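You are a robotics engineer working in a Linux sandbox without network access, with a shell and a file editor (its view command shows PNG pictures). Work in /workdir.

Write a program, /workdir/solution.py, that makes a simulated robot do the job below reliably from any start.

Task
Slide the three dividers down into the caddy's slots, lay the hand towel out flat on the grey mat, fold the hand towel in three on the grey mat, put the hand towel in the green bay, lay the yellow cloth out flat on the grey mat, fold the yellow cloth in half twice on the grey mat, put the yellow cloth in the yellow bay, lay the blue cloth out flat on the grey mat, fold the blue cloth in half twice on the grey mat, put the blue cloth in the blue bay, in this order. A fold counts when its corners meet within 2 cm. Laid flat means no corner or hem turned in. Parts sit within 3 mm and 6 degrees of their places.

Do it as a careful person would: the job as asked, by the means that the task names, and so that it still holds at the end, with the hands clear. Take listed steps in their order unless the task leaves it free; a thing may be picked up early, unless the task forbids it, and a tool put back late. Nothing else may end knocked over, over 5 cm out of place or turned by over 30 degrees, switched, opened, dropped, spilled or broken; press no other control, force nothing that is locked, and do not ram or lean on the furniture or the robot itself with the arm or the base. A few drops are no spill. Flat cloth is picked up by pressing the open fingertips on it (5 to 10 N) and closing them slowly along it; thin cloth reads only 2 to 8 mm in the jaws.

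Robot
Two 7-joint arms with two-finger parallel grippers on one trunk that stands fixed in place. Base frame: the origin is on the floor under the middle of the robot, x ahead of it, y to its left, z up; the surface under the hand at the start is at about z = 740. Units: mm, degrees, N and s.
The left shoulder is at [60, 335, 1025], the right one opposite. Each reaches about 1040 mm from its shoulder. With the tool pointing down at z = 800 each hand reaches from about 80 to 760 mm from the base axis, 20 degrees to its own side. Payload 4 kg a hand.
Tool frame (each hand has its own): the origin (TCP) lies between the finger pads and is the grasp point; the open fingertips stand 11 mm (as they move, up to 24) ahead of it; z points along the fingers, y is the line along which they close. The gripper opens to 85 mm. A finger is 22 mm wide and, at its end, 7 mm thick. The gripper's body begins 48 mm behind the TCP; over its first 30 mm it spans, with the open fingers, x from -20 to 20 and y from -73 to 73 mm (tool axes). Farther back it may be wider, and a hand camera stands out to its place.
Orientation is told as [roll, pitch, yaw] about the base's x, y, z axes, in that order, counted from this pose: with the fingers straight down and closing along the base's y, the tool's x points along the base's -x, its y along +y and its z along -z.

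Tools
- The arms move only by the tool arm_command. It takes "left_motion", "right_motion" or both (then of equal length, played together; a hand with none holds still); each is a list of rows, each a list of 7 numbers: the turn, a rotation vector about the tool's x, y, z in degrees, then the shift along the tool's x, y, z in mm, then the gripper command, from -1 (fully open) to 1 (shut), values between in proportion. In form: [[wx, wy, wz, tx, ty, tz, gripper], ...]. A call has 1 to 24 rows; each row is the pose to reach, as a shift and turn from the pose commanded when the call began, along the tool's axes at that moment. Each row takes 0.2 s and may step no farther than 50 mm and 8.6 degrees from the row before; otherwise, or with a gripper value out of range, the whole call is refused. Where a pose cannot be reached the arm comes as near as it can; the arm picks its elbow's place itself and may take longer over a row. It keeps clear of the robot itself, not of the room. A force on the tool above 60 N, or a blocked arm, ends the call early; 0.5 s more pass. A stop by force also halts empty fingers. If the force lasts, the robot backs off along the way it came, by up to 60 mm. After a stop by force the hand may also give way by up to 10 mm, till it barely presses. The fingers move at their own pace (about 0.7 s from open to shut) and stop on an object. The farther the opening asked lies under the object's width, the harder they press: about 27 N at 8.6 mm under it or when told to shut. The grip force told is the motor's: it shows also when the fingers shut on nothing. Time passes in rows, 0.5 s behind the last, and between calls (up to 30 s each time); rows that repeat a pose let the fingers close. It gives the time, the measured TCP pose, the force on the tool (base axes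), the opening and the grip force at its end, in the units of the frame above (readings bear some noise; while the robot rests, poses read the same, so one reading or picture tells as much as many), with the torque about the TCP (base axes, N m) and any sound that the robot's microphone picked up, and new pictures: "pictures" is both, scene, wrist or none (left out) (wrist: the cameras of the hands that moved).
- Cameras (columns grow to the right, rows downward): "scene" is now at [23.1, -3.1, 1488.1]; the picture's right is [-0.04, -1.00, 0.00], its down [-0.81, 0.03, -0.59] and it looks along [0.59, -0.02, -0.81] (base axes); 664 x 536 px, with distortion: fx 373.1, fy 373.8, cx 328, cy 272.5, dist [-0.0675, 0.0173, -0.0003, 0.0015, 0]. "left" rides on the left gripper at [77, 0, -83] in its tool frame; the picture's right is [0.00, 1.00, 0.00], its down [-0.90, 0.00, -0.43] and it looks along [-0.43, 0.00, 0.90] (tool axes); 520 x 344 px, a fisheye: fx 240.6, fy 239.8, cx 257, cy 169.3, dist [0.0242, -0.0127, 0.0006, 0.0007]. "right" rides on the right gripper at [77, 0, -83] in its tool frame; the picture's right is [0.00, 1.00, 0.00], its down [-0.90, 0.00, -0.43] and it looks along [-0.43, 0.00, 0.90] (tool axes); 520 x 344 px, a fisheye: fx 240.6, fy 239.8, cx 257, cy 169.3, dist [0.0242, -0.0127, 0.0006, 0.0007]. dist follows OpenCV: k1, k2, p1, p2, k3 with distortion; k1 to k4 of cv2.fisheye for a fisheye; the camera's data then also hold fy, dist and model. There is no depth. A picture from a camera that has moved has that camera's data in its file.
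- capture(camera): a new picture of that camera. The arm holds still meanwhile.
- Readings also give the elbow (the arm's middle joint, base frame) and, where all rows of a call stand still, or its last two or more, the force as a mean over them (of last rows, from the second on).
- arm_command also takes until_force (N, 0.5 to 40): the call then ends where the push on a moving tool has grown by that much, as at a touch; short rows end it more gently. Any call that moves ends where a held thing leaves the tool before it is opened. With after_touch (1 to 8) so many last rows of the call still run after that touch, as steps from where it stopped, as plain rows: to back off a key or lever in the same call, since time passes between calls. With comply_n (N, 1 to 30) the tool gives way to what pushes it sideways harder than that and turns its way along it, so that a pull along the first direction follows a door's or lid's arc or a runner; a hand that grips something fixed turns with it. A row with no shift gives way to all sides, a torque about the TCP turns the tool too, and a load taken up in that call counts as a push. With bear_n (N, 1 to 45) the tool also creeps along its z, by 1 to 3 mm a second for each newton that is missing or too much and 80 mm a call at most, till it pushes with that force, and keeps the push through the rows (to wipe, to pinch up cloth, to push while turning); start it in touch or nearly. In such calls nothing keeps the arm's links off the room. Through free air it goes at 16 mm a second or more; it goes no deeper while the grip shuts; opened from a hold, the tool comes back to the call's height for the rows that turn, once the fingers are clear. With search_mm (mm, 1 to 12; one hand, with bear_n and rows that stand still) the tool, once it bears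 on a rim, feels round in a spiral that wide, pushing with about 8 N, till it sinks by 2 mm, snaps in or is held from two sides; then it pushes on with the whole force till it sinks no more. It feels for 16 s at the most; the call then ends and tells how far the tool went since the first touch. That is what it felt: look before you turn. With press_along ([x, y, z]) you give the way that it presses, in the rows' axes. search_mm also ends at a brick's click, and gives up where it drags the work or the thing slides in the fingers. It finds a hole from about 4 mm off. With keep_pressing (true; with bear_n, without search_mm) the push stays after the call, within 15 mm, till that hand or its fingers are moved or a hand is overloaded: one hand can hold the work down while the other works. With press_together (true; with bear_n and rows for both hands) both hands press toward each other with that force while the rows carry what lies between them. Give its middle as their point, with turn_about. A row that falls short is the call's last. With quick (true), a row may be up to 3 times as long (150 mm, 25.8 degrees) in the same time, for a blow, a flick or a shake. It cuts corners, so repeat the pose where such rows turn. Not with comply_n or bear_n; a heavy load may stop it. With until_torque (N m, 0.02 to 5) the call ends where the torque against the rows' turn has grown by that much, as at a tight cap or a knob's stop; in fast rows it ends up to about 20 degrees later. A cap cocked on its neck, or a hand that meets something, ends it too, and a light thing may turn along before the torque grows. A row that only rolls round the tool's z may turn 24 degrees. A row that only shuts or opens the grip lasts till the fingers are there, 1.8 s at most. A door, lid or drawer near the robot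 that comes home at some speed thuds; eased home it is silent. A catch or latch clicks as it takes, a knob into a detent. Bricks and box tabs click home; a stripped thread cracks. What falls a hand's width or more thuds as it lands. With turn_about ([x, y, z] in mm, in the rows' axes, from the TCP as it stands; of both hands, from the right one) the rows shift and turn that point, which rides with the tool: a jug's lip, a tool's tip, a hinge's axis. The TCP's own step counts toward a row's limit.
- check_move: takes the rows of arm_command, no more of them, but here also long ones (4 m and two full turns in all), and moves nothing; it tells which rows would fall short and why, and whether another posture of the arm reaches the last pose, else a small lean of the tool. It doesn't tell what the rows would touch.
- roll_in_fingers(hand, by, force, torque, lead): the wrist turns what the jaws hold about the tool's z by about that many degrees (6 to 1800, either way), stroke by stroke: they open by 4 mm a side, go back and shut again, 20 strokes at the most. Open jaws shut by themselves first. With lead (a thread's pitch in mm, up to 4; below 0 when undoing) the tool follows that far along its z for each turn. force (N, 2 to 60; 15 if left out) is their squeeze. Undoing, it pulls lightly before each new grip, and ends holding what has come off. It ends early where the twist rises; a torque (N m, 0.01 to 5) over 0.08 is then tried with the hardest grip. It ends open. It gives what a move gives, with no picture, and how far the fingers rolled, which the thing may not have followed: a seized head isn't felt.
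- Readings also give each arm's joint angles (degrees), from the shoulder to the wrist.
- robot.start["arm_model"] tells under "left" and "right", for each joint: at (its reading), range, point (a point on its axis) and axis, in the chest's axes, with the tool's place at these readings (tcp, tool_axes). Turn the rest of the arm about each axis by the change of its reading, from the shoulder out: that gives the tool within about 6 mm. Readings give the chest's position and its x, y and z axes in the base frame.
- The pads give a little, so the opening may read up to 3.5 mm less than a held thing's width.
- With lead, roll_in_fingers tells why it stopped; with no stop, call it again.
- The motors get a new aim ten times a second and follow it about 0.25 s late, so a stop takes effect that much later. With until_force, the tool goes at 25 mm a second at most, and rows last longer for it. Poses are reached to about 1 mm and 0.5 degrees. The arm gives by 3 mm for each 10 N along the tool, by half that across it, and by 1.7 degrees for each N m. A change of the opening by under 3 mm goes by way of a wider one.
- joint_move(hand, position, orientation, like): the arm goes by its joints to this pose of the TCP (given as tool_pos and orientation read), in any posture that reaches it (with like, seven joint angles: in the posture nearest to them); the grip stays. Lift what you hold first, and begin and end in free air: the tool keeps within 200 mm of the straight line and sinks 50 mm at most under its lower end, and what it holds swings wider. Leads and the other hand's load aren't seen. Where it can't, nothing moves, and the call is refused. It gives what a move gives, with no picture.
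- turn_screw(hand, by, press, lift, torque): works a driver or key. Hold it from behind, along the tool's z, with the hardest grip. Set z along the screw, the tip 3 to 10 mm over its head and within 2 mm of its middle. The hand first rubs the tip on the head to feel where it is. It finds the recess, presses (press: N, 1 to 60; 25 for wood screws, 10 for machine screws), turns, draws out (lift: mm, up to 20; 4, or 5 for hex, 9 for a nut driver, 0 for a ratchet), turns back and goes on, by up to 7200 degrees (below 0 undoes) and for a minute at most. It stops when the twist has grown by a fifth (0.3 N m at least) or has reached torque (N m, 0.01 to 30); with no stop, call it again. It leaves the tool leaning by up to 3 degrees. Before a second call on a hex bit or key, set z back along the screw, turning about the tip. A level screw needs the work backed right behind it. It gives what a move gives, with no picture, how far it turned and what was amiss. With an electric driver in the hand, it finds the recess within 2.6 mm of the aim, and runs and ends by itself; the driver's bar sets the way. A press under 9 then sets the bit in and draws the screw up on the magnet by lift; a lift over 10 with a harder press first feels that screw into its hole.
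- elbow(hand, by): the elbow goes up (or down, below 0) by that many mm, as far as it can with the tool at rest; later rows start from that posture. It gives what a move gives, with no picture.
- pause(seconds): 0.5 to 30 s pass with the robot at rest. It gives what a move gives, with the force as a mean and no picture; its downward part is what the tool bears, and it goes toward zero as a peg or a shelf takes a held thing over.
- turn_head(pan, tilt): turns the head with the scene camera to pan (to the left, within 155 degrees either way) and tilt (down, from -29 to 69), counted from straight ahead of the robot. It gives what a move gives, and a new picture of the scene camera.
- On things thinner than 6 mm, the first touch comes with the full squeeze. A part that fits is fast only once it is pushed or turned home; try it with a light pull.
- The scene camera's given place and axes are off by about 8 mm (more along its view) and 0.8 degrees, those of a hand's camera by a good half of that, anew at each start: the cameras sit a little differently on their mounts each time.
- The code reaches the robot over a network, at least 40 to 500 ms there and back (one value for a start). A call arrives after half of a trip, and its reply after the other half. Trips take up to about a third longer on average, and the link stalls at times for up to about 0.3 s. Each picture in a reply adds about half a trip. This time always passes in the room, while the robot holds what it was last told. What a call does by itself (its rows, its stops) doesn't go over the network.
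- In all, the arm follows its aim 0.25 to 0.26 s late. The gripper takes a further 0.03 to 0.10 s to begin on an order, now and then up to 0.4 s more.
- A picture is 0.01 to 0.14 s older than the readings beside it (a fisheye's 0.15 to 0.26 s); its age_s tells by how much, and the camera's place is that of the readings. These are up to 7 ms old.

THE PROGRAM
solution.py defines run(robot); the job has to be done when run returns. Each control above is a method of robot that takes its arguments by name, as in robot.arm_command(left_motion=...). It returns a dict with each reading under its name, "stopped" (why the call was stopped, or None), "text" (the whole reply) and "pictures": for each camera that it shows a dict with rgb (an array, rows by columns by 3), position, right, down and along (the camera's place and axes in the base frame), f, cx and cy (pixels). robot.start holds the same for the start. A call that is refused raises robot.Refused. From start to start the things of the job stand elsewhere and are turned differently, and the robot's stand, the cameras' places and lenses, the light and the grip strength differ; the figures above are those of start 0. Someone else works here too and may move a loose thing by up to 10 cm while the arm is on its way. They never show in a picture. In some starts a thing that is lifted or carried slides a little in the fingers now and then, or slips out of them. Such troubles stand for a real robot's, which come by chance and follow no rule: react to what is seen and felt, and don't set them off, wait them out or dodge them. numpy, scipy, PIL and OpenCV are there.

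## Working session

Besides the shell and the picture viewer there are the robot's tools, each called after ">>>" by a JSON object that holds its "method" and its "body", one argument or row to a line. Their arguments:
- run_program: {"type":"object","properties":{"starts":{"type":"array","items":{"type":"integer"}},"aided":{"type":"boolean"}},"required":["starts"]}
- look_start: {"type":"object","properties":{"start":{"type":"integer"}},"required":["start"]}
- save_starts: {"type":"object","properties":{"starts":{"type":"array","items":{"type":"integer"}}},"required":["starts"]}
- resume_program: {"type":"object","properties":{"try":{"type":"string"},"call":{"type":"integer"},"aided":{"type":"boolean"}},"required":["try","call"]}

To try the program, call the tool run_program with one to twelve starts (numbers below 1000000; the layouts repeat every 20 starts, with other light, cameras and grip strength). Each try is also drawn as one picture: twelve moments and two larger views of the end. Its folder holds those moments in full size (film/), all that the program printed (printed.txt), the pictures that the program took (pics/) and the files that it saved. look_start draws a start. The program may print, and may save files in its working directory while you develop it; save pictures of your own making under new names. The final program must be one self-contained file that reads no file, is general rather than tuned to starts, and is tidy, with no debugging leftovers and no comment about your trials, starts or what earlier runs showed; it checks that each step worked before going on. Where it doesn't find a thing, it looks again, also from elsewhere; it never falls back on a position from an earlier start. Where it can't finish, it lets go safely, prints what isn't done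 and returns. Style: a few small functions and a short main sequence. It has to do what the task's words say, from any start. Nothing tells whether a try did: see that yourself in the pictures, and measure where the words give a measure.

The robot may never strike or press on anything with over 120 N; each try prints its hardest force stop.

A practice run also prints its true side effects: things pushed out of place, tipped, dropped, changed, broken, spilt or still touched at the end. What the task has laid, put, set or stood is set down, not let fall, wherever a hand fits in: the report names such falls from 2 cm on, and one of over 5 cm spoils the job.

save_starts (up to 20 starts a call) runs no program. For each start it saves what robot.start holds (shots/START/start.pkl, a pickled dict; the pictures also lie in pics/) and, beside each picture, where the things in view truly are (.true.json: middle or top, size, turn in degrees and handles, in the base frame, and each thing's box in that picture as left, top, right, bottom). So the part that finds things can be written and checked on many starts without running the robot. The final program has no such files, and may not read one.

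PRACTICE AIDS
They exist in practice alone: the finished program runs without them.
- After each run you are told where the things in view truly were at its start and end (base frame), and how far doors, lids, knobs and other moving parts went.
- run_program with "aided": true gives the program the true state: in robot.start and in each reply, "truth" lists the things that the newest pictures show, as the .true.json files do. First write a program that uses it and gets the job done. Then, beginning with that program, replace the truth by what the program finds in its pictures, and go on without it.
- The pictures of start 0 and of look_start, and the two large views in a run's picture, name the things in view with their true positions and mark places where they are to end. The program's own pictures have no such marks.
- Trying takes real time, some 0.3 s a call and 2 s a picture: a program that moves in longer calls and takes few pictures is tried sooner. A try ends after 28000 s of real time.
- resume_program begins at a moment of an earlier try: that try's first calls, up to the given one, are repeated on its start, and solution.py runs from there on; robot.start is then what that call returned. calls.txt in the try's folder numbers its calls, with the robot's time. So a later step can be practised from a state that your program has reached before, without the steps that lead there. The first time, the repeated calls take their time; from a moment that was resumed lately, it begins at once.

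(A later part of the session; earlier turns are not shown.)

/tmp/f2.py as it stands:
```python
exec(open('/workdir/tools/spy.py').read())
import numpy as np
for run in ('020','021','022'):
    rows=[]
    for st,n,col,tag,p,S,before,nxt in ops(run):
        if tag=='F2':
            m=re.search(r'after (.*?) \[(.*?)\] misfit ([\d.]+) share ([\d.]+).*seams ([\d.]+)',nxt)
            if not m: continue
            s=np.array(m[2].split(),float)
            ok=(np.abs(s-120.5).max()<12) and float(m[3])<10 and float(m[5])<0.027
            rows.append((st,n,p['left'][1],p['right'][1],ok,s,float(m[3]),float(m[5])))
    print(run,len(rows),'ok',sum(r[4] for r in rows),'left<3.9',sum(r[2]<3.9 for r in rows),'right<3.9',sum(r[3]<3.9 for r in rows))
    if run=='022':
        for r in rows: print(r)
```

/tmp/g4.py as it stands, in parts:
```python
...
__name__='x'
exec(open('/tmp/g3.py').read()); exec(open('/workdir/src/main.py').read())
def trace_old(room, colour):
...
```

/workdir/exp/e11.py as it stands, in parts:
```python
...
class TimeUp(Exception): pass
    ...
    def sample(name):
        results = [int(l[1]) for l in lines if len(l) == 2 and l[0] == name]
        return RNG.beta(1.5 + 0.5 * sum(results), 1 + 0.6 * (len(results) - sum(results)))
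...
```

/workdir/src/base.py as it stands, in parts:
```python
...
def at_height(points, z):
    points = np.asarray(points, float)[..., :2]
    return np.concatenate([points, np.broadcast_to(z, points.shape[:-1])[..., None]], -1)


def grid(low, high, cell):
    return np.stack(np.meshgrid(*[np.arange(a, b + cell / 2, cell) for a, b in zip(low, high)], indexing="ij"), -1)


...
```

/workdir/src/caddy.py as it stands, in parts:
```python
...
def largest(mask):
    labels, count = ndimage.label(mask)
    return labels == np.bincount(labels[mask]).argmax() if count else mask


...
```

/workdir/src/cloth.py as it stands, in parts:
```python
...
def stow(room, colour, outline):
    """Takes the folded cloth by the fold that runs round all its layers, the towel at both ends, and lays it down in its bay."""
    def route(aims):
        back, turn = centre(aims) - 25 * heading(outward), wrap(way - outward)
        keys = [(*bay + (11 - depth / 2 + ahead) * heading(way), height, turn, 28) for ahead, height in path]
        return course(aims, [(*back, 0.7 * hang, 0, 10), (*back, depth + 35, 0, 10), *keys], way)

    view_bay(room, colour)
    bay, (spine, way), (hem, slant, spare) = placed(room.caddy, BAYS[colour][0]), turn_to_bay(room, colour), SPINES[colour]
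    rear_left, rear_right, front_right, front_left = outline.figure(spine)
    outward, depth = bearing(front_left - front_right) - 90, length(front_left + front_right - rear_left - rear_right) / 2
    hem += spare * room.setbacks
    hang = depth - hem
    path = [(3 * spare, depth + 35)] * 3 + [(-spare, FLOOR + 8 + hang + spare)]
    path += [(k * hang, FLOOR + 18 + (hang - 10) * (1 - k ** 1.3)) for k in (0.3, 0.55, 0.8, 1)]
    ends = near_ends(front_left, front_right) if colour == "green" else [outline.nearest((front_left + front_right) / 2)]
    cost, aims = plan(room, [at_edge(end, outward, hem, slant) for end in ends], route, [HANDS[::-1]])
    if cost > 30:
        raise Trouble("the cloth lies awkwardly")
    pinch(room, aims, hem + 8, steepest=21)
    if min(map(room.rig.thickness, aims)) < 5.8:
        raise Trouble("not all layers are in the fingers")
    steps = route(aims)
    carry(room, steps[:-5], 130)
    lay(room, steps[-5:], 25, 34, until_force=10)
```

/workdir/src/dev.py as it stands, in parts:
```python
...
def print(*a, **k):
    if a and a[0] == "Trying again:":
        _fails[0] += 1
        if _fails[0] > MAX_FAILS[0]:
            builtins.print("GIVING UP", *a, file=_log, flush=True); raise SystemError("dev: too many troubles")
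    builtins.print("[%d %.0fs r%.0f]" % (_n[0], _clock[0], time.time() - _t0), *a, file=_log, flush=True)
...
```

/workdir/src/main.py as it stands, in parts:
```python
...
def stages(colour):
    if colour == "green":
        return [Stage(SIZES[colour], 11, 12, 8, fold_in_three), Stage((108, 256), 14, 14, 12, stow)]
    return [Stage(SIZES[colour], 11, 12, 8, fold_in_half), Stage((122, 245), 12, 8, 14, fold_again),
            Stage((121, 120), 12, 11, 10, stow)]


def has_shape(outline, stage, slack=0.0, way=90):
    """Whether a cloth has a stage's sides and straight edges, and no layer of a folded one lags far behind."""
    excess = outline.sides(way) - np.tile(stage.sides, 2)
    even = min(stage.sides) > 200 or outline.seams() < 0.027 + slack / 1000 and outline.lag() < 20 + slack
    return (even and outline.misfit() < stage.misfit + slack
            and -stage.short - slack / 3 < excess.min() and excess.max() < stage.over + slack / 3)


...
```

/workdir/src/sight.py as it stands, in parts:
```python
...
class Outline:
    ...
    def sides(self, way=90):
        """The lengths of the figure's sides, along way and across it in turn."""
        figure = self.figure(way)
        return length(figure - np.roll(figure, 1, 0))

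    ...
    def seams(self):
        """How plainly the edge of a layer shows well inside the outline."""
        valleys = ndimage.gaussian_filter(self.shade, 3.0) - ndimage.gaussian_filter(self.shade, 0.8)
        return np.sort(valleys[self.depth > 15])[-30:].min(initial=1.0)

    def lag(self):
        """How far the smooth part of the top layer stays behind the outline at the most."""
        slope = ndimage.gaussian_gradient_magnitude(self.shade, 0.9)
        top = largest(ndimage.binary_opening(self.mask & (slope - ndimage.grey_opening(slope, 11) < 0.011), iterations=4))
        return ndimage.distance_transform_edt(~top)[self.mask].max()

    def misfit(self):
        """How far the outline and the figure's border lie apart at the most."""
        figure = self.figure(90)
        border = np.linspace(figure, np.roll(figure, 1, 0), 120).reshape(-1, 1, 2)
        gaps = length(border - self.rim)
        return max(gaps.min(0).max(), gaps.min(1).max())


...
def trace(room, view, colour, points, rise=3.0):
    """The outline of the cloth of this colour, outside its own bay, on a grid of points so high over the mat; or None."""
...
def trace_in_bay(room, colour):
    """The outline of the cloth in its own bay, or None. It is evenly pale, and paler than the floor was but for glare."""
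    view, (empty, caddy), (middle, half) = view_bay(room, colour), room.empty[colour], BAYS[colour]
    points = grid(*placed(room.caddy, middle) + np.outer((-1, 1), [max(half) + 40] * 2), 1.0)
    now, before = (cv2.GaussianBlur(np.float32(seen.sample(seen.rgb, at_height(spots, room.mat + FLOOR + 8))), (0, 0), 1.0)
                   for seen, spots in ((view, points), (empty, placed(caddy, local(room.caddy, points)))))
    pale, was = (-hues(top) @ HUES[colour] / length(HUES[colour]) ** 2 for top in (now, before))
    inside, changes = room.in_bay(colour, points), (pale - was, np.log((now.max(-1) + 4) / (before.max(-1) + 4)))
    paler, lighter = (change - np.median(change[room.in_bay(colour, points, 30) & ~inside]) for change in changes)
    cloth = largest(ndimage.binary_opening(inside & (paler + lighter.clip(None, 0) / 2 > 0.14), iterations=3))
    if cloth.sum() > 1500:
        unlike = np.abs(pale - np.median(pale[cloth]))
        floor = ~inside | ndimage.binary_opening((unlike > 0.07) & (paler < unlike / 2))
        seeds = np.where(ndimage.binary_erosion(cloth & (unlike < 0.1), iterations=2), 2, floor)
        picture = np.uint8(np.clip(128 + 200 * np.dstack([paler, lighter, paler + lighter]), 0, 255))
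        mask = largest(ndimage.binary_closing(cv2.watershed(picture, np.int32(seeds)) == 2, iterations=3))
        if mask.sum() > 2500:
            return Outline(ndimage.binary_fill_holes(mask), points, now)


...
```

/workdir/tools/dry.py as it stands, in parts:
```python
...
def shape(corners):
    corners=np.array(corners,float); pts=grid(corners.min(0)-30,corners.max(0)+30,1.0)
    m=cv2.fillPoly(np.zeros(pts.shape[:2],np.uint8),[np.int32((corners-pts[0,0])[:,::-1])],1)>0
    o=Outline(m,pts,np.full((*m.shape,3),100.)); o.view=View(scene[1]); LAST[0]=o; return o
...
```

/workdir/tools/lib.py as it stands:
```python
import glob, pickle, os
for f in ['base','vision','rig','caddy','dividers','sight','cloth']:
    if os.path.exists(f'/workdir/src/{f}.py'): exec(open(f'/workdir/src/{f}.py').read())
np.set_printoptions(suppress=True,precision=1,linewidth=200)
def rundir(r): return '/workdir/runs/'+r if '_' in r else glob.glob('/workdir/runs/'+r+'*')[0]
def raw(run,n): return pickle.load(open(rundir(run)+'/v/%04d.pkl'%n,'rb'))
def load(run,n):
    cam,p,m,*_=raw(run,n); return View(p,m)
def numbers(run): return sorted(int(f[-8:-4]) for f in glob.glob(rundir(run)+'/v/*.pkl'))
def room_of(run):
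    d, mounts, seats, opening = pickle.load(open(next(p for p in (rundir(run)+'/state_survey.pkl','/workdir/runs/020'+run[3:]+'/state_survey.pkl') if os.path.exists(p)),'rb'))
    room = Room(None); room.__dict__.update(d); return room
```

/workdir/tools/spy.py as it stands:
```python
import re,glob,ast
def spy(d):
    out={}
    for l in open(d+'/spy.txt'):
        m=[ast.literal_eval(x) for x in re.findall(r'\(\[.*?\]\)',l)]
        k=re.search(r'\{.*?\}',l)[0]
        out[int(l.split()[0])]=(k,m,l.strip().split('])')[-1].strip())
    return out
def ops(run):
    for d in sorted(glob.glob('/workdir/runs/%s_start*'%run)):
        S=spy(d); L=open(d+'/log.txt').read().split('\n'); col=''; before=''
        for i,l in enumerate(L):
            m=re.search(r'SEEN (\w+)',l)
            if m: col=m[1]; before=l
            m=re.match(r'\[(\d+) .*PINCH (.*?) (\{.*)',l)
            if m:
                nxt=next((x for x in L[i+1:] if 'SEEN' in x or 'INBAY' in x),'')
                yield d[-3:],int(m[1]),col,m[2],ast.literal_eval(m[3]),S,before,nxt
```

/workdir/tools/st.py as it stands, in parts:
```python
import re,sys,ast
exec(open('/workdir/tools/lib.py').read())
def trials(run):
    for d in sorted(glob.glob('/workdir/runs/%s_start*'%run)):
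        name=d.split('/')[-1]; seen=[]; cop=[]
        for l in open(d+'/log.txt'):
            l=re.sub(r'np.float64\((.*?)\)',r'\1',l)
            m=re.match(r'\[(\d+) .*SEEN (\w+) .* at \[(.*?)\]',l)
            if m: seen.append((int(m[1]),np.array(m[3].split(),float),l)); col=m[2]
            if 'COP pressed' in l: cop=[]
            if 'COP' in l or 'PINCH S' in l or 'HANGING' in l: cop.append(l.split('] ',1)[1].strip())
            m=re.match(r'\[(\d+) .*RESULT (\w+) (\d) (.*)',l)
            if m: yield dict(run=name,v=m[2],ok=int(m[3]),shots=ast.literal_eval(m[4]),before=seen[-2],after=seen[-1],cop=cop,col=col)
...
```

View /workdir/view/m.png

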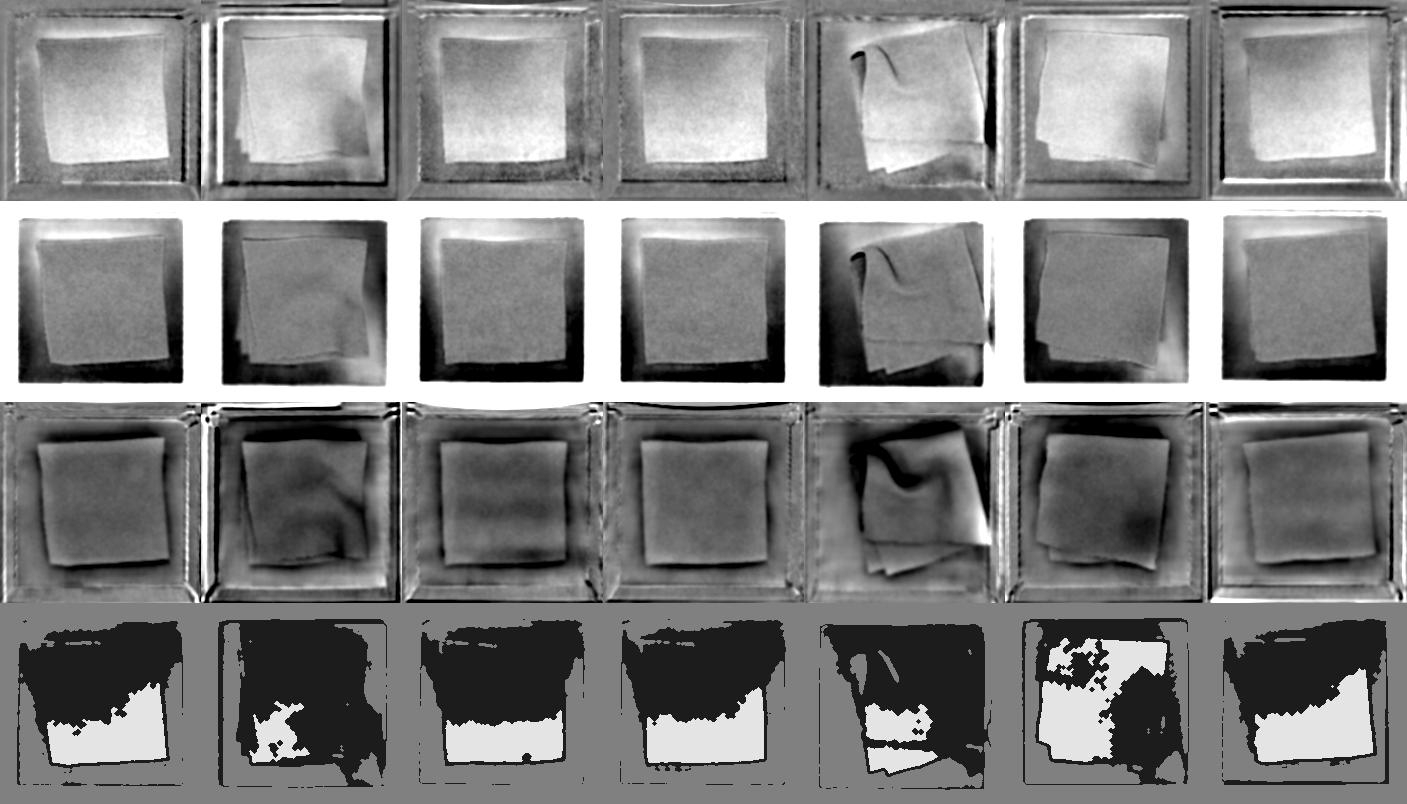

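```bash
cd /workdir && python3 - <<'EOF'
s=open('src/sight.py').read()
s=s.replace('''        seeds = np.where(ndimage.binary_erosion(cloth & (unlike < 0.1), iterations=2), 2, floor)
        picture = np.uint8(np.clip(128 + 200 * np.dstack([paler, lighter, paler + lighter]), 0, 255))
''','''        even = (ndimage.gaussian_filter(unlike, 1.5) < 0.06) & (ndimage.gaussian_gradient_magnitude(lighter, 1.0) < 0.01)
        sure = ndimage.binary_erosion(cloth & (unlike < 0.1), iterations=2) | largest(ndimage.binary_erosion(even, iterations=7))
        seeds = np.where(sure, 2, floor)
        picture = np.uint8(np.clip(128 + 200 * np.dstack([paler, lighter, paler + lighter]), 0, 255))
''')
open('src/sight.py','w').write(s)
EOF
python3 /tmp/g4.py yb | grep -v None; cp view/m.png view/m1.png; python3 /tmp/g4.py g | grep -v None;  cp view/m.png view/m2.png; cp /tmp/inbay.pkl /tmp/inbay023.pkl; cp /tmp/inbay020.pkl /tmp/inbay.pkl;  python3 /tmp/g4.py yb | grep -v None; cp /tmp/inbay023.pkl /tmp/inbay.pkl; python3 -c "
import cv2,numpy as np
a,b=cv2.imread('view/m1.png'),cv2.imread('view/m.png'); w=min(a.shape[1],b.shape[1]); cv2.imwrite('view/m.png',cv2.resize(np.vstack([a[:,:w],b[:,:w]]),None,fx=0.85,fy=0.85,interpolation=cv2.INTER_AREA))"
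```

```text
605:496 yellow [118.9 123.2 121.8 123.9] misfit 9.8 seams 0.011 lag 10 True
605:671 blue [117.8 120.8 120.2 117.1] misfit 3.7 seams 0.011 lag 8 True
606:438 yellow [117.8 110.  115.3 125. ] misfit 20.6 seams 0.013 lag 19 False
606:686 yellow [122.2 123.5 111.1 120.8] misfit 5.0 seams 0.051 lag 28 False
611:461 yellow [119.1 123.2 118.4 120. ] misfit 2.9 seams 0.010 lag 7 True
611:986 blue [119.7 117.9 120.5 115.4] misfit 5.6 seams 0.011 lag 11 True
611:1000 blue [119.3 119.5 121.8 117.3] misfit 2.7 seams 0.011 lag 7 True
611:1016 blue [119.8 119.1 121.3 115.9] misfit 5.7 seams 0.011 lag 7 True
612:318 yellow [118.8 120.6 118.7 120.1] misfit 1.6 seams 0.009 lag 8 True
612:435 blue [126.6 107.6 106.4 114.5] misfit 30.5 seams 0.031 lag 13 False
614:487 yellow [110.9 126.6 123.8 122. ] misfit 13.1 seams 0.011 lag 7 False
614:926 yellow [115.4 118.2 122.  124.6] misfit 2.7 seams 0.010 lag 7 True
614:1041 blue [118.8 118.5 120.8 124.5] misfit 4.5 seams 0.011 lag 7 True
615:623 yellow [119.1 133.2 121.7 114.9] misfit 17.0 seams 0.010 lag 17 False
615:867 yellow [125.9 126.5 123.2 121.2] misfit 4.8 seams 0.009 lag 9 True
615:977 blue [120.1 120.2 117.1 114.9] misfit 5.5 seams 0.010 lag 7 True
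616:514 yellow [120.2 120.5 125.3 120.1] misfit 4.4 seams 0.010 lag 14 True
616:684 blue [115.1 134.4 125.6 123.7] misfit 23.9 seams 0.036 lag 31 False
616:950 blue [119.3 121.9 121.2 116.3] misfit 5.5 seams 0.012 lag 13 True
605:159 green [268.4 108.9 247.3 100. ] misfit 8.3 seams 0.017 lag 25 False
605:685 green [268.8 108.8 247.3  99.1] misfit 8.7 seams 0.017 lag 24 False
605:703 green [234.9 111.1 234.  100.4] misfit 10.8 seams 0.053 lag 19 False
605:721 green [244.4 117.7 234.3 101.8] misfit 9.9 seams 0.023 lag 19 False
605:739 green [236.9 114.1 220.2 102.2] misfit 14.8 seams 0.102 lag 14 False
605:757 green [245.4 114.5 218.6 103.4] misfit 13.7 seams 0.051 lag 17 False
605:775 green [226.8 116.  205.1  98.8] misfit 15.2 seams 0.100 lag 104 False
605:899 green [256.7  97.8 258.7  97. ] misfit 8.3 seams 0.027 lag 29 False
606:226 green [262.8 101.8 244.7  93.5] misfit 7.7 seams 0.013 lag 8 False
606:314 green [253.8 120.3 252.8 107. ] misfit 4.5 seams 0.013 lag 10 True
607:688 green [263.1 102.5 255.1  94.4] misfit 6.4 seams 0.010 lag 7 True
608:177 green [263.4 108.2 252.8  97.8] misfit 7.7 seams 0.011 lag 8 True
609:247 green [261.9  98.6 255.4  93. ] misfit 5.1 seams 0.010 lag 11 False
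609:401 green [256.3 105.7 255.6 103. ] misfit 5.2 seams 0.009 lag 16 True
610:264 green [249.  110.7 252.5 115.8] misfit 4.5 seams 0.010 lag 7 True
611:265 green [257.4 115.4 250.  110.2] misfit 5.9 seams 0.012 lag 8 True
612:217 green [254.1 111.7 254.6 110.2] misfit 5.2 seams 0.011 lag 8 True
614:166 green [261.6 100.3 259.8  99.1] misfit 6.6 seams 0.013 lag 12 True
615:181 green [250.9 109.6 258.9 109.5] misfit 4.1 seams 0.020 lag 6 True
616:175 green [253.  106.  253.3 112.8] misfit 6.3 seams 0.011 lag 8 True
513:868 yellow [118.7 128.7 122.1 114.1] misfit 18.6 seams 0.022 lag 12 False
513:1014 yellow [115.7 122.5 124.9 121.2] misfit 13.3 seams 0.012 lag 12 False
514:684 yellow [113.9 118.3 124.8 112.8] misfit 3.8 seams 0.010 lag 9 True
515:605 yellow [117.  109.1 124.7 116.1] misfit 8.7 seams 0.018 lag 10 True
516:320 yellow [122.6 121.2 118.1 123.6] misfit 7.6 seams 0.010 lag 8 True
516:672 yellow [117.5 122.8 117.9 123.8] misfit 7.3 seams 0.010 lag 12 True
516:862 yellow [117.5 117.5 122.2 126.5] misfit 6.7 seams 0.010 lag 6 True
517:319 yellow [128.7 109.7 115.8 111.3] misfit 6.9 seams 0.012 lag 6 True
518:398 yellow [114.8 121.9 124.4 135. ] misfit 16.4 seams 0.012 lag 11 False
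518:624 yellow [103.4 113.6 124.  119.2] misfit 4.4 seams 0.016 lag 7 False
519:315 yellow [114.9 124.9 130.  112.7] misfit 6.2 seams 0.036 lag 27 False
520:633 yellow [115.6 125.2 128.1 118.2] misfit 6.8 seams 0.011 lag 10 True
520:740 yellow [122.6 118.9 117.8 116.8] misfit 3.3 seams 0.009 lag 8 True
520:948 yellow [113.4  97.8 152.4  11.8] misfit 47.7 seams 0.007 lag 12 False
521:559 yellow [116.6 116.2 121.2 106.5] misfit 5.2 seams 0.011 lag 22 False
522:258 yellow [128.3 117.2 122.1 110.3] misfit 5.2 seams 0.011 lag 7 True
522:595 blue [113.3 128.7 132.1 103.1] misfit 8.4 seams 0.012 lag 8 False
524:545 yellow [118.3 123.7 124.  121.2] misfit 8.7 seams 0.012 lag 14 True
524:1146 blue [112.5 119.7 110.3 120. ] misfit 21.2 seams 0.017 lag 21 False
402:553 yellow [118.8 119.8 124.8 123.3] misfit 3.3 seams 0.011 lag 8 True
403:452 blue [118.1 128.4 123.4 116.9] misfit 15.7 seams 0.019 lag 11 False
```

View /workdir/view/m.png

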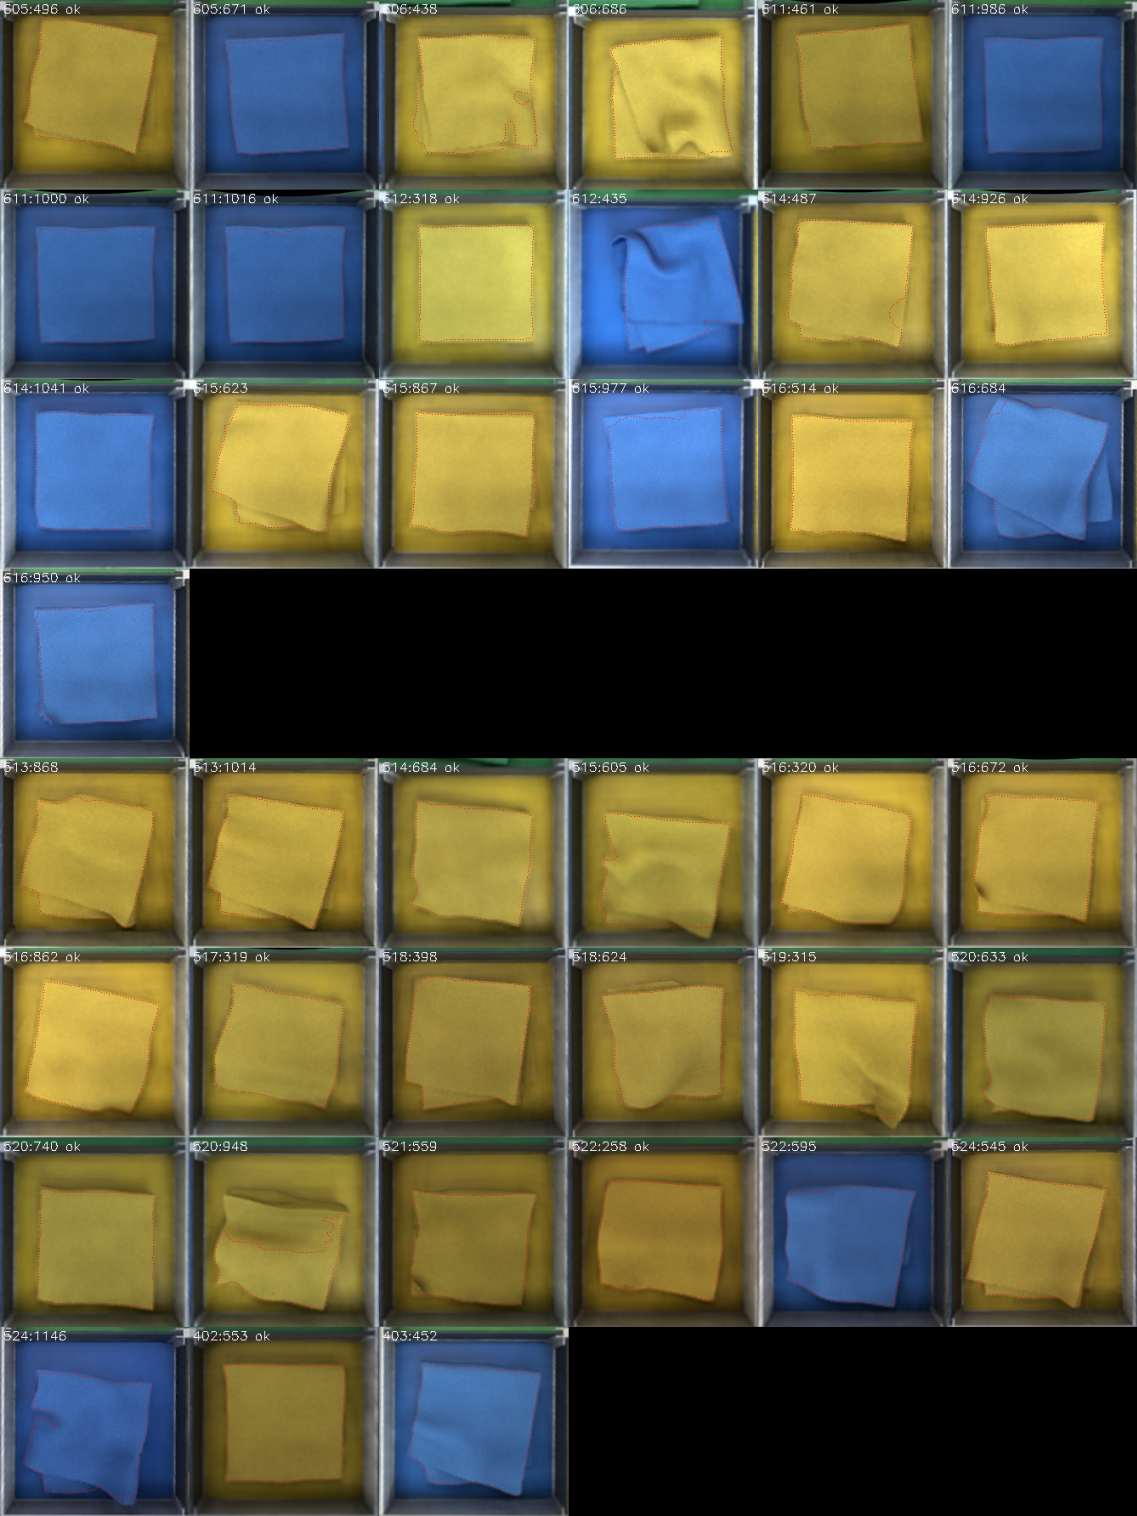

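```bash
cd /workdir && sed -i 's/mask = largest(ndimage.binary_closing(cv2.watershed(picture, np.int32(seeds)) == 2, iterations=3))/mask = largest(ndimage.binary_closing(cv2.watershed(picture, np.int32(seeds)) == 2, np.ones((3, 3)), 12))/' src/sight.py && python3 /tmp/g4.py yb | grep False; cat > /tmp/h6.py <<'EOF'
exec(open('/workdir/tools/lib.py').read()); exec(open('/workdir/src/main.py').read())
import re,sys
tiles=[]; nal=[]
for d in sorted(glob.glob('/workdir/runs/023_start*')):
    run=d.split('/')[-1]; room=room_of(run); L=open(d+'/log.txt').read().split('\n'); flag=False
    for l in L:
        if 'not all layers' in l: flag=True
        m=re.match(r'\[(\d+) \d+s r\d+\] SEEN (\w+) after (\S+).*at \[\s*(\S+)\s+(\S+)\s*\]',l)
        if m and (m[3]=='F2' or flag):
            n=int(m[1]); v=load(run,n); c=np.array([float(m[4]),float(m[5])]); pts=grid(c-130,c+130,1.0)
            o=trace(room,v,m[2],pts,6); ok=has_shape(o,stages(m[2])[-1])
            if not ok or flag:
                print(run[-3:],n,flag,o.sides(),'mis %.1f seams %.3f lag %.0f'%(o.misfit(),o.seams(),o.lag()))
                im=np.ascontiguousarray(v.sample(v.rgb,at_height(grid(c-90,c+90,0.72),room.mat+6))[::-1,::-1,::-1])
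                cv2.putText(im,'%s:%d%s'%(run[-3:],n,' NAL'*flag),(3,15),0,0.5,(0,0,255),1); cv2.line(im,(5,243),(33,243),(0,0,255),2)
                (nal if flag else tiles).append(im)
            flag=False
tiles+=nal; cols=7
tiles+=[tiles[0]*0]*(-len(tiles)%cols)
cv2.imwrite('/workdir/view/m.png',np.vstack([np.hstack(tiles[i:i+cols]) for i in range(0,len(tiles),cols)]))
EOF
python3 /tmp/h6.py; grep -h "PINCH SR {'right': (\[[0-9., -]*\], [0-9.]*)}" runs/023_start*/log.txt | awk '{print $NF}' | tr -d ')}' | sort -n | tr '\n' ' '
```

```text
606:438 yellow [126.3 116.9 115.9 121.8] misfit 11.1 seams 0.017 lag 19 False
606:686 yellow [121.7 124.  112.9 120.5] misfit 3.1 seams 0.053 lag 28 False
612:435 blue [126.7 110.6 101.7 130.6] misfit 12.4 seams 0.117 lag 13 False
614:487 yellow [113.1 126.9 123.5 121.8] misfit 12.9 seams 0.011 lag 7 False
615:623 yellow [118.9 134.4 122.  114.6] misfit 16.6 seams 0.010 lag 17 False
616:684 blue [115.2 134.8 125.5 124.4] misfit 24.0 seams 0.036 lag 31 False
605 233 False [124.2 127.3 122.7 128.8] mis 14.6 seams 0.018 lag 23
605 392 False [125.1 132.4 134.1 137.9] mis 21.5 seams 0.026 lag 21
606 797 False [116.2 131.6 123.7 125.7] mis 8.0 seams 0.016 lag 14
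606 1202 True [128.1 117.9 118.8 127.2] mis 9.9 seams 0.046 lag 22
607 868 True [115.4 124.9 118.5 131.6] mis 6.9 seams 0.016 lag 15
607 1096 False [133.8 132.  130.  128.8] mis 20.7 seams 0.088 lag 24
607 1186 False [133.1 128.1 127.3 126. ] mis 9.5 seams 0.012 lag 19
608 326 True [140.  120.7 127.2 126. ] mis 17.4 seams 0.069 lag 32
608 454 False [132.8 137.1 128.5 124.7] mis 17.7 seams 0.044 lag 28
608 650 False [129.  125.8 121.9 127.2] mis 14.9 seams 0.010 lag 16
608 935 False [126.  123.3 115.5 124.2] mis 12.0 seams 0.026 lag 19
610 372 True [118.2 132.6 122.5 139.3] mis 18.8 seams 0.031 lag 15
612 504 False [122.3 125.5 125.8 128.2] mis 10.9 seams 0.101 lag 73
612 858 False [129.5 128.  127.2 121.6] mis 12.4 seams 0.068 lag 31
612 956 False [114.2 132.8 122.6 128.5] mis 14.6 seams 0.019 lag 16
614 281 False [114.7 133.  122.6 128.7] mis 12.6 seams 0.023 lag 22
614 406 False [133.5 125.1 119.5 125.3] mis 13.8 seams 0.012 lag 25
614 598 False [132.1 118.3 125.4 120.3] mis 10.2 seams 0.010 lag 14
614 780 False [125.4 138.6 129.6 138.7] mis 25.3 seams 0.031 lag 24
615 754 False [114.9 122.7 124.1 131.8] mis 13.3 seams 0.043 lag 25
616 417 True [130.  120.9 123.  123.7] mis 10.8 seams 0.009 lag 11
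1.9 2.3 3.8 4.2 4.3 4.4 4.4 4.7 4.8 5.3 5.3 5.4 5.7 5.9 6.0 6.0 6.1 6.2 6.2 6.4 6.5 6.8 
```

View /workdir/view/m.png

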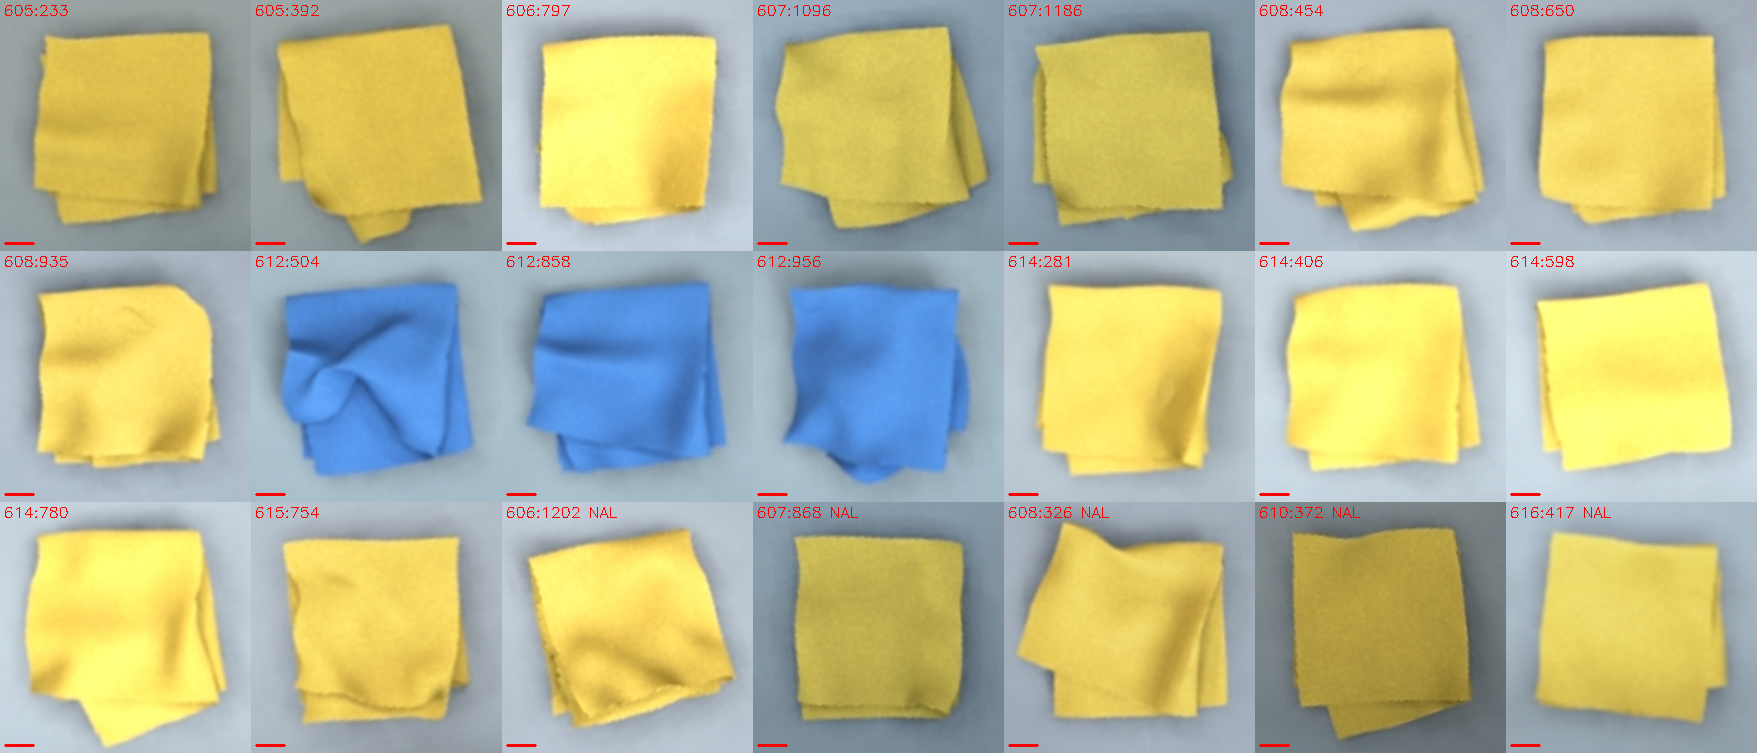

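```bash
cd /workdir; sed -e 's/if not ok or flag:/if ok and not flag:/' -e 's/^ *print(run.*$//' -e 's/cols=7/cols=9/' -e 's/0\.72/0.9/' -e 's/(5,243),(33,243)/(5,193),(27,193)/' /tmp/h6.py > /tmp/h7.py; python3 /tmp/h7.py; ls exp; cat tools/f2.py | head -40
```

```text
div.py
drop.py
e1.py
e10.py
e11.py
e2.py
e3.py
e4.py
e5.py
e6.py
e7.py
e8.py
e9.py
p1.py
import pickle,cv2,numpy as np,re,glob,sys
exec(open('/workdir/tools/lib.py').read())
rows=[]; S=360
for d in sorted(glob.glob('/workdir/runs/%s_start*'%sys.argv[1])):
    for l in open(d+'/log.txt'):
        if 'after F2' in l and float(re.search(r'share ([\d.]+)',l)[1])<0.28:
            n=int(l[1:].split()[0]); ns=numbers(d.split('/')[-1]); ks=[m for m in ns if m>n][:2]
            if len(ks)<2: continue
            mid=np.array([float(x) for x in re.search(r'at \[(.*)\]',l)[1].split()])
            v=load(d.split('/')[-1],ks[0]); pts=grid(mid-90,mid+90,180/(S-1))
            a=np.ascontiguousarray(v.sample(v.rgb,at_height(pts,753))[::-1,::-1,::-1])
            b=cv2.resize(raw(d.split('/')[-1],ks[1])[1]['rgb'][30:250,150:370,::-1],(S,S),interpolation=cv2.INTER_CUBIC)
            cv2.putText(a,'%s:%d %s'%(d[-3:],n,re.search(r'F2 (.*?\])',l)[1]),(5,20),0,0.45,(0,0,255),1); rows+=[a,b]
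rows+=[rows[0]*0]*(-len(rows)%4)
cv2.imwrite('/workdir/view/m.png',np.vstack([np.hstack(rows[i:i+4]) for i in range(0,len(rows),4)]))
```

View /workdir/view/m.png

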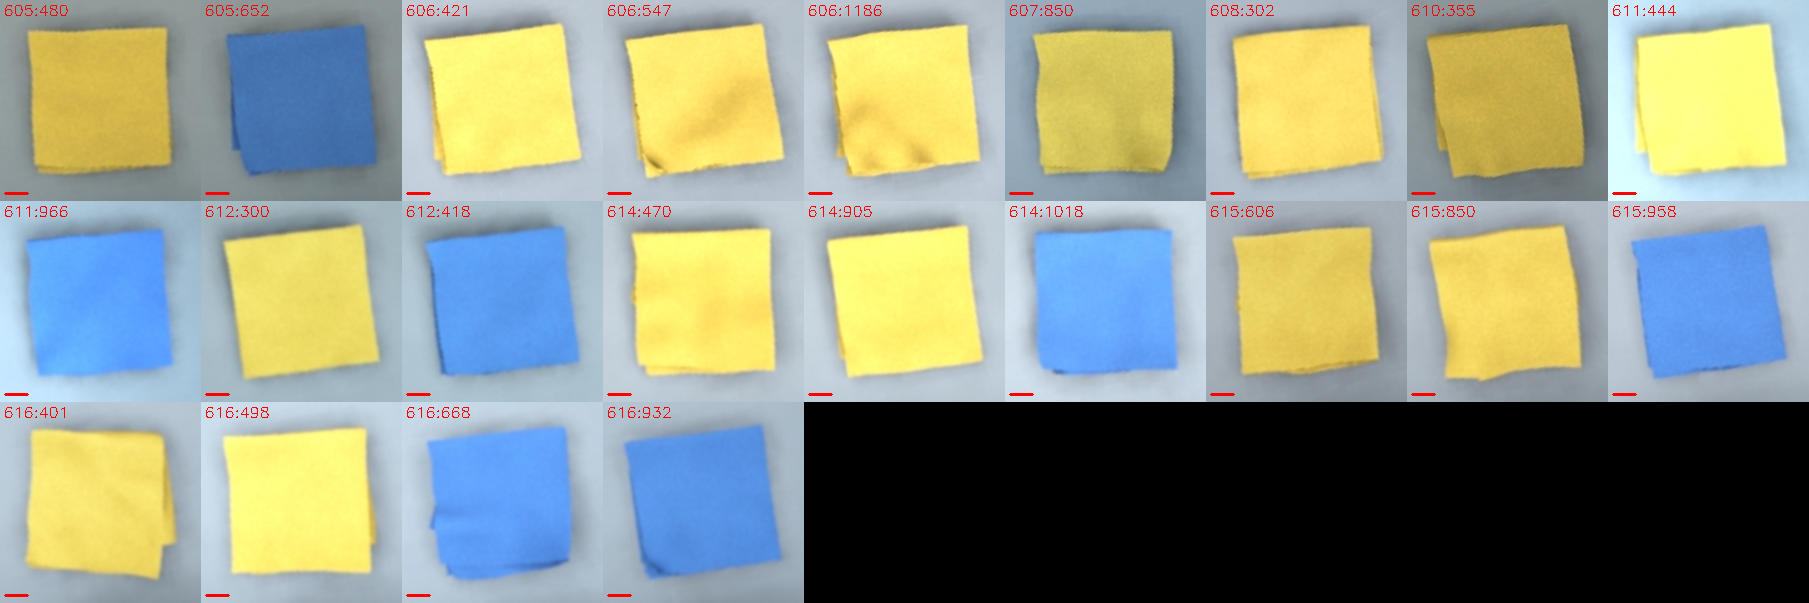

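```bash
cd /workdir && cat tools/spy.py; cat > /tmp/h8.py <<'EOF'
import re,glob,numpy as np
rows=[]
for d in sorted(glob.glob('/workdir/runs/023_start*')):
    spy={int(l.split()[0]):l for l in open(d+'/spy.txt')}
    p=None; prev=None
    for l in open(d+'/log.txt'):
        m=re.match(r'\[(\d+) .*PINCH F2 (.*)',l)
        if m: p=(int(m[1]),eval(m[2]),prev)
        m=re.match(r'\[(\d+) \d+s r\d+\] SEEN (\w+) after (.*?) \[(.*?)\] misfit ([\d.]+)',l)
        if m:
            if m[3]=='F2' and p:
                def rd(n):
                    t=re.findall(r'\((\[.*?\]), (\[.*?\]), (\[.*?\]), ([\d.-]+), ([\d.-]+), \[',spy[n]); return [[eval(x) for x in a] for a in t]
                a,b=rd(p[0]),rd(p[0]-1); c=[rd(k) for k in range(p[0]+1,p[0]+5) if k in spy and len(rd(k))==2 and rd(k)[0][3]<15]
                rows.append((float(m[5]),'%s:%s'%(d[-3:],m[1]),'yaw',[int(p[1][h][0][3]) for h in('left','right')],'shut',[x[3] for x in b],'lift',[x[3] for x in a],'end',[x[3] for x in c[-1]] if c else None,'F',[x[4] for x in a][:1],'fz',[x[2][2] for x in b],'pitch',[round(x[1][1]) for x in b],p[2]))
                p=None
            prev=[round(float(x)) for x in m[4].split()]
for r in sorted(rows): print(*r)
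EOF
python3 /tmp/h8.py
```

```text
import re,glob,ast
def spy(d):
    out={}
    for l in open(d+'/spy.txt'):
        m=[ast.literal_eval(x) for x in re.findall(r'\(\[.*?\]\)',l)]
        k=re.search(r'\{.*?\}',l)[0]
        out[int(l.split()[0])]=(k,m,l.strip().split('])')[-1].strip())
    return out
def ops(run):
    for d in sorted(glob.glob('/workdir/runs/%s_start*'%run)):
        S=spy(d); L=open(d+'/log.txt').read().split('\n'); col=''; before=''
        for i,l in enumerate(L):
            m=re.search(r'SEEN (\w+)',l)
            if m: col=m[1]; before=l
            m=re.match(r'\[(\d+) .*PINCH (.*?) (\{.*)',l)
            if m:
                nxt=next((x for x in L[i+1:] if 'SEEN' in x or 'INBAY' in x),'')
                yield d[-3:],int(m[1]),col,m[2],ast.literal_eval(m[3]),S,before,nxt
2.0 612:300 yaw [-83, 97] shut [11.8, 6.5] lift [6.4, 5.0] end [6.0, 5.0] F [23.7] fz [16.4, 16.3] pitch [-12, -13] [121, 245, 121, 244]
4.1 612:418 yaw [-85, 95] shut [7.3, 6.3] lift [6.8, 4.9] end [6.5, 4.9] F [11.5] fz [16.1, 16.5] pitch [-12, -12] [122, 246, 122, 242]
4.1 615:606 yaw [-84, 96] shut [5.8, 5.7] lift [4.8, 4.0] end [4.8, 4.0] F [34.0] fz [16.4, 15.9] pitch [-12, -13] [124, 247, 119, 248]
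4.4 614:905 yaw [-84, 96] shut [5.8, 7.8] lift [5.8, 6.4] end [5.2, 6.0] F [7.9] fz [15.4, 17.1] pitch [-12, -13] [121, 246, 122, 242]
4.5 615:958 yaw [-84, 96] shut [4.5, 7.1] lift [3.9, 4.0] end [3.9, 3.7] F [33.9] fz [17.7, 18.2] pitch [-12, -13] [123, 245, 122, 245]
4.5 616:932 yaw [-84, 96] shut [7.3, 6.5] lift [6.7, 3.5] end [6.5, 3.5] F [16.4] fz [16.4, 15.8] pitch [-12, -12] [121, 247, 121, 242]
4.9 606:1186 yaw [-85, 95] shut [7.2, 8.5] lift [6.5, 3.4] end [6.0, 3.4] F [9.7] fz [17.1, 15.4] pitch [-12, -12] [123, 252, 122, 239]
5.0 615:850 yaw [-84, 96] shut [6.5, 6.8] lift [3.4, 4.5] end [3.4, 4.5] F [33.8] fz [17.7, 15.7] pitch [-12, -12] [123, 241, 121, 247]
5.1 606:547 yaw [-83, 97] shut [8.0, 7.3] lift [7.4, 6.5] end [7.4, 6.1] F [11.1] fz [14.8, 16.8] pitch [-12, -13] [122, 246, 121, 243]
5.2 616:498 yaw [-83, 97] shut [6.5, 7.7] lift [5.9, 5.6] end [5.9, 3.2] F [10.3] fz [15.6, 15.5] pitch [-12, -12] [123, 245, 122, 244]
5.3 607:850 yaw [-79, 101] shut [6.8, 8.5] lift [5.4, 5.6] end [4.8, 4.2] F [26.9] fz [16.6, 17.1] pitch [-12, -13] [121, 247, 122, 237]
5.6 610:355 yaw [-84, 96] shut [13.9, 3.9] lift [13.4, 3.5] end [13.4, 3.5] F [35.8] fz [17.2, 15.9] pitch [-12, -13] [122, 243, 122, 247]
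5.7 605:480 yaw [-82, 98] shut [8.8, 7.7] lift [6.7, 4.4] end [5.8, 4.0] F [7.4] fz [18.2, 16.7] pitch [-12, -12] [121, 247, 122, 242]
5.8 608:302 yaw [-82, 98] shut [7.6, 5.6] lift [6.3, 4.3] end [6.3, 4.3] F [11.0] fz [17.2, 15.3] pitch [-12, -13] [121, 244, 121, 244]
6.0 606:421 yaw [-85, 95] shut [8.1, 6.8] lift [7.1, 6.0] end [6.9, 3.6] F [18.4] fz [15.0, 15.8] pitch [-13, -12] [121, 245, 121, 242]
7.2 614:1018 yaw [-84, 96] shut [12.5, 6.8] lift [10.5, 4.7] end [5.3, 4.7] F [14.8] fz [16.1, 17.2] pitch [-13, -13] [122, 243, 120, 250]
7.4 605:652 yaw [-82, 98] shut [7.3, 5.4] lift [7.3, 4.0] end [6.6, 4.0] F [12.8] fz [17.2, 15.6] pitch [-12, -12] [122, 247, 121, 242]
7.9 606:797 yaw [-82, 98] shut [7.9, 6.2] lift [4.1, 5.1] end [4.1, 3.6] F [43.6] fz [16.5, 15.7] pitch [-12, -13] [122, 243, 120, 244]
7.9 614:470 yaw [-83, 97] shut [6.3, 8.6] lift [5.1, 5.9] end [5.1, 4.3] F [22.2] fz [16.7, 17.6] pitch [-12, -13] [121, 243, 123, 245]
8.1 611:966 yaw [-83, 97] shut [9.7, 4.6] lift [4.1, 3.6] end [4.1, 3.6] F [41.8] fz [16.1, 15.6] pitch [-12, -12] [123, 246, 123, 244]
9.1 616:401 yaw [-85, 95] shut [4.4, 7.6] lift [4.4, 3.0] end [4.4, 2.1] F [12.5] fz [16.9, 17.5] pitch [-13, -13] [121, 243, 120, 245]
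9.2 607:1186 yaw [-85, 95] shut [7.5, 5.3] lift [2.9, 5.0] end [2.9, 5.0] F [26.7] fz [18.0, 15.6] pitch [-12, -12] [124, 246, 120, 248]
9.3 611:444 yaw [-84, 96] shut [12.5, 4.0] lift [4.3, 3.6] end [4.3, 3.6] F [6.7] fz [16.9, 15.4] pitch [-12, -13] [121, 245, 121, 245]
9.4 616:668 yaw [-83, 97] shut [6.6, 4.2] lift [4.9, 4.2] end [4.9, 4.2] F [44.4] fz [17.4, 16.6] pitch [-12, -13] [120, 246, 122, 247]
10.6 614:598 yaw [-84, 96] shut [7.6, 4.0] lift [4.3, 4.0] end [4.3, 4.0] F [4.7] fz [14.5, 16.5] pitch [-12, -13] [122, 247, 121, 240]
10.9 612:504 yaw [-84, 96] shut [8.8, 6.0] lift [7.7, 4.4] end [7.2, 4.4] F [12.4] fz [17.6, 17.8] pitch [-12, -13] [122, 245, 122, 243]
12.4 614:281 yaw [-83, 97] shut [8.0, 7.5] lift [5.3, 5.7] end [5.3, 3.7] F [16.1] fz [16.6, 16.4] pitch [-12, -13] [121, 245, 120, 241]
12.6 608:935 yaw [-81, 99] shut [12.1, 3.1] lift [5.5, 2.4] end [5.5, 2.4] F [21.0] fz [16.7, 17.2] pitch [-12, -12] [125, 248, 120, 247]
12.8 612:858 yaw [-84, 96] shut [7.2, 6.9] lift [6.4, 5.8] end [6.4, 5.8] F [8.4] fz [14.9, 17.5] pitch [-12, -13] [120, 248, 123, 244]
13.2 615:754 yaw [-81, 99] shut [6.4, 7.0] lift [6.1, 5.9] end [4.7, 5.9] F [9.7] fz [15.7, 17.9] pitch [-12, -13] [119, 243, 124, 244]
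14.2 614:406 yaw [-83, 97] shut [9.6, 4.4] lift [3.7, 3.9] end [3.7, 4.5] F [21.5] fz [16.6, 17.1] pitch [-12, -12] [122, 249, 122, 241]
14.6 605:233 yaw [-84, 96] shut [10.1, 4.1] lift [6.1, 4.0] end [4.8, 4.0] F [19.1] fz [15.9, 17.7] pitch [-12, -12] [122, 242, 122, 248]
14.6 612:956 yaw [-84, 96] shut [7.0, 7.9] lift [2.8, 4.9] end [2.5, 4.9] F [23.3] fz [17.6, 17.8] pitch [-12, -13] [122, 248, 122, 245]
15.2 608:650 yaw [-81, 99] shut [12.2, 6.5] lift [5.8, 5.8] end [4.8, 4.9] F [14.8] fz [17.2, 15.2] pitch [-12, -13] [125, 251, 120, 240]
17.7 608:454 yaw [-83, 97] shut [7.5, 4.8] lift [2.6, 4.6] end [3.3, 4.6] F [4.5] fz [16.5, 16.8] pitch [-12, -13] [122, 244, 121, 248]
21.2 605:392 yaw [-84, 96] shut [8.3, 3.6] lift [2.5, 3.6] end [2.5, 3.6] F [31.5] fz [15.3, 17.1] pitch [-12, -13] [123, 245, 121, 249]
21.2 607:1096 yaw [-83, 97] shut [8.0, 3.5] lift [2.5, 3.5] end [2.5, 3.5] F [26.8] fz [15.1, 15.8] pitch [-12, -12] [122, 246, 122, 244]
24.7 614:780 yaw [-83, 97] shut [8.3, 8.3] lift [2.8, 3.5] end [2.8, 3.5] F [21.5] fz [15.2, 16.3] pitch [-12, -12] [121, 246, 122, 250]
```

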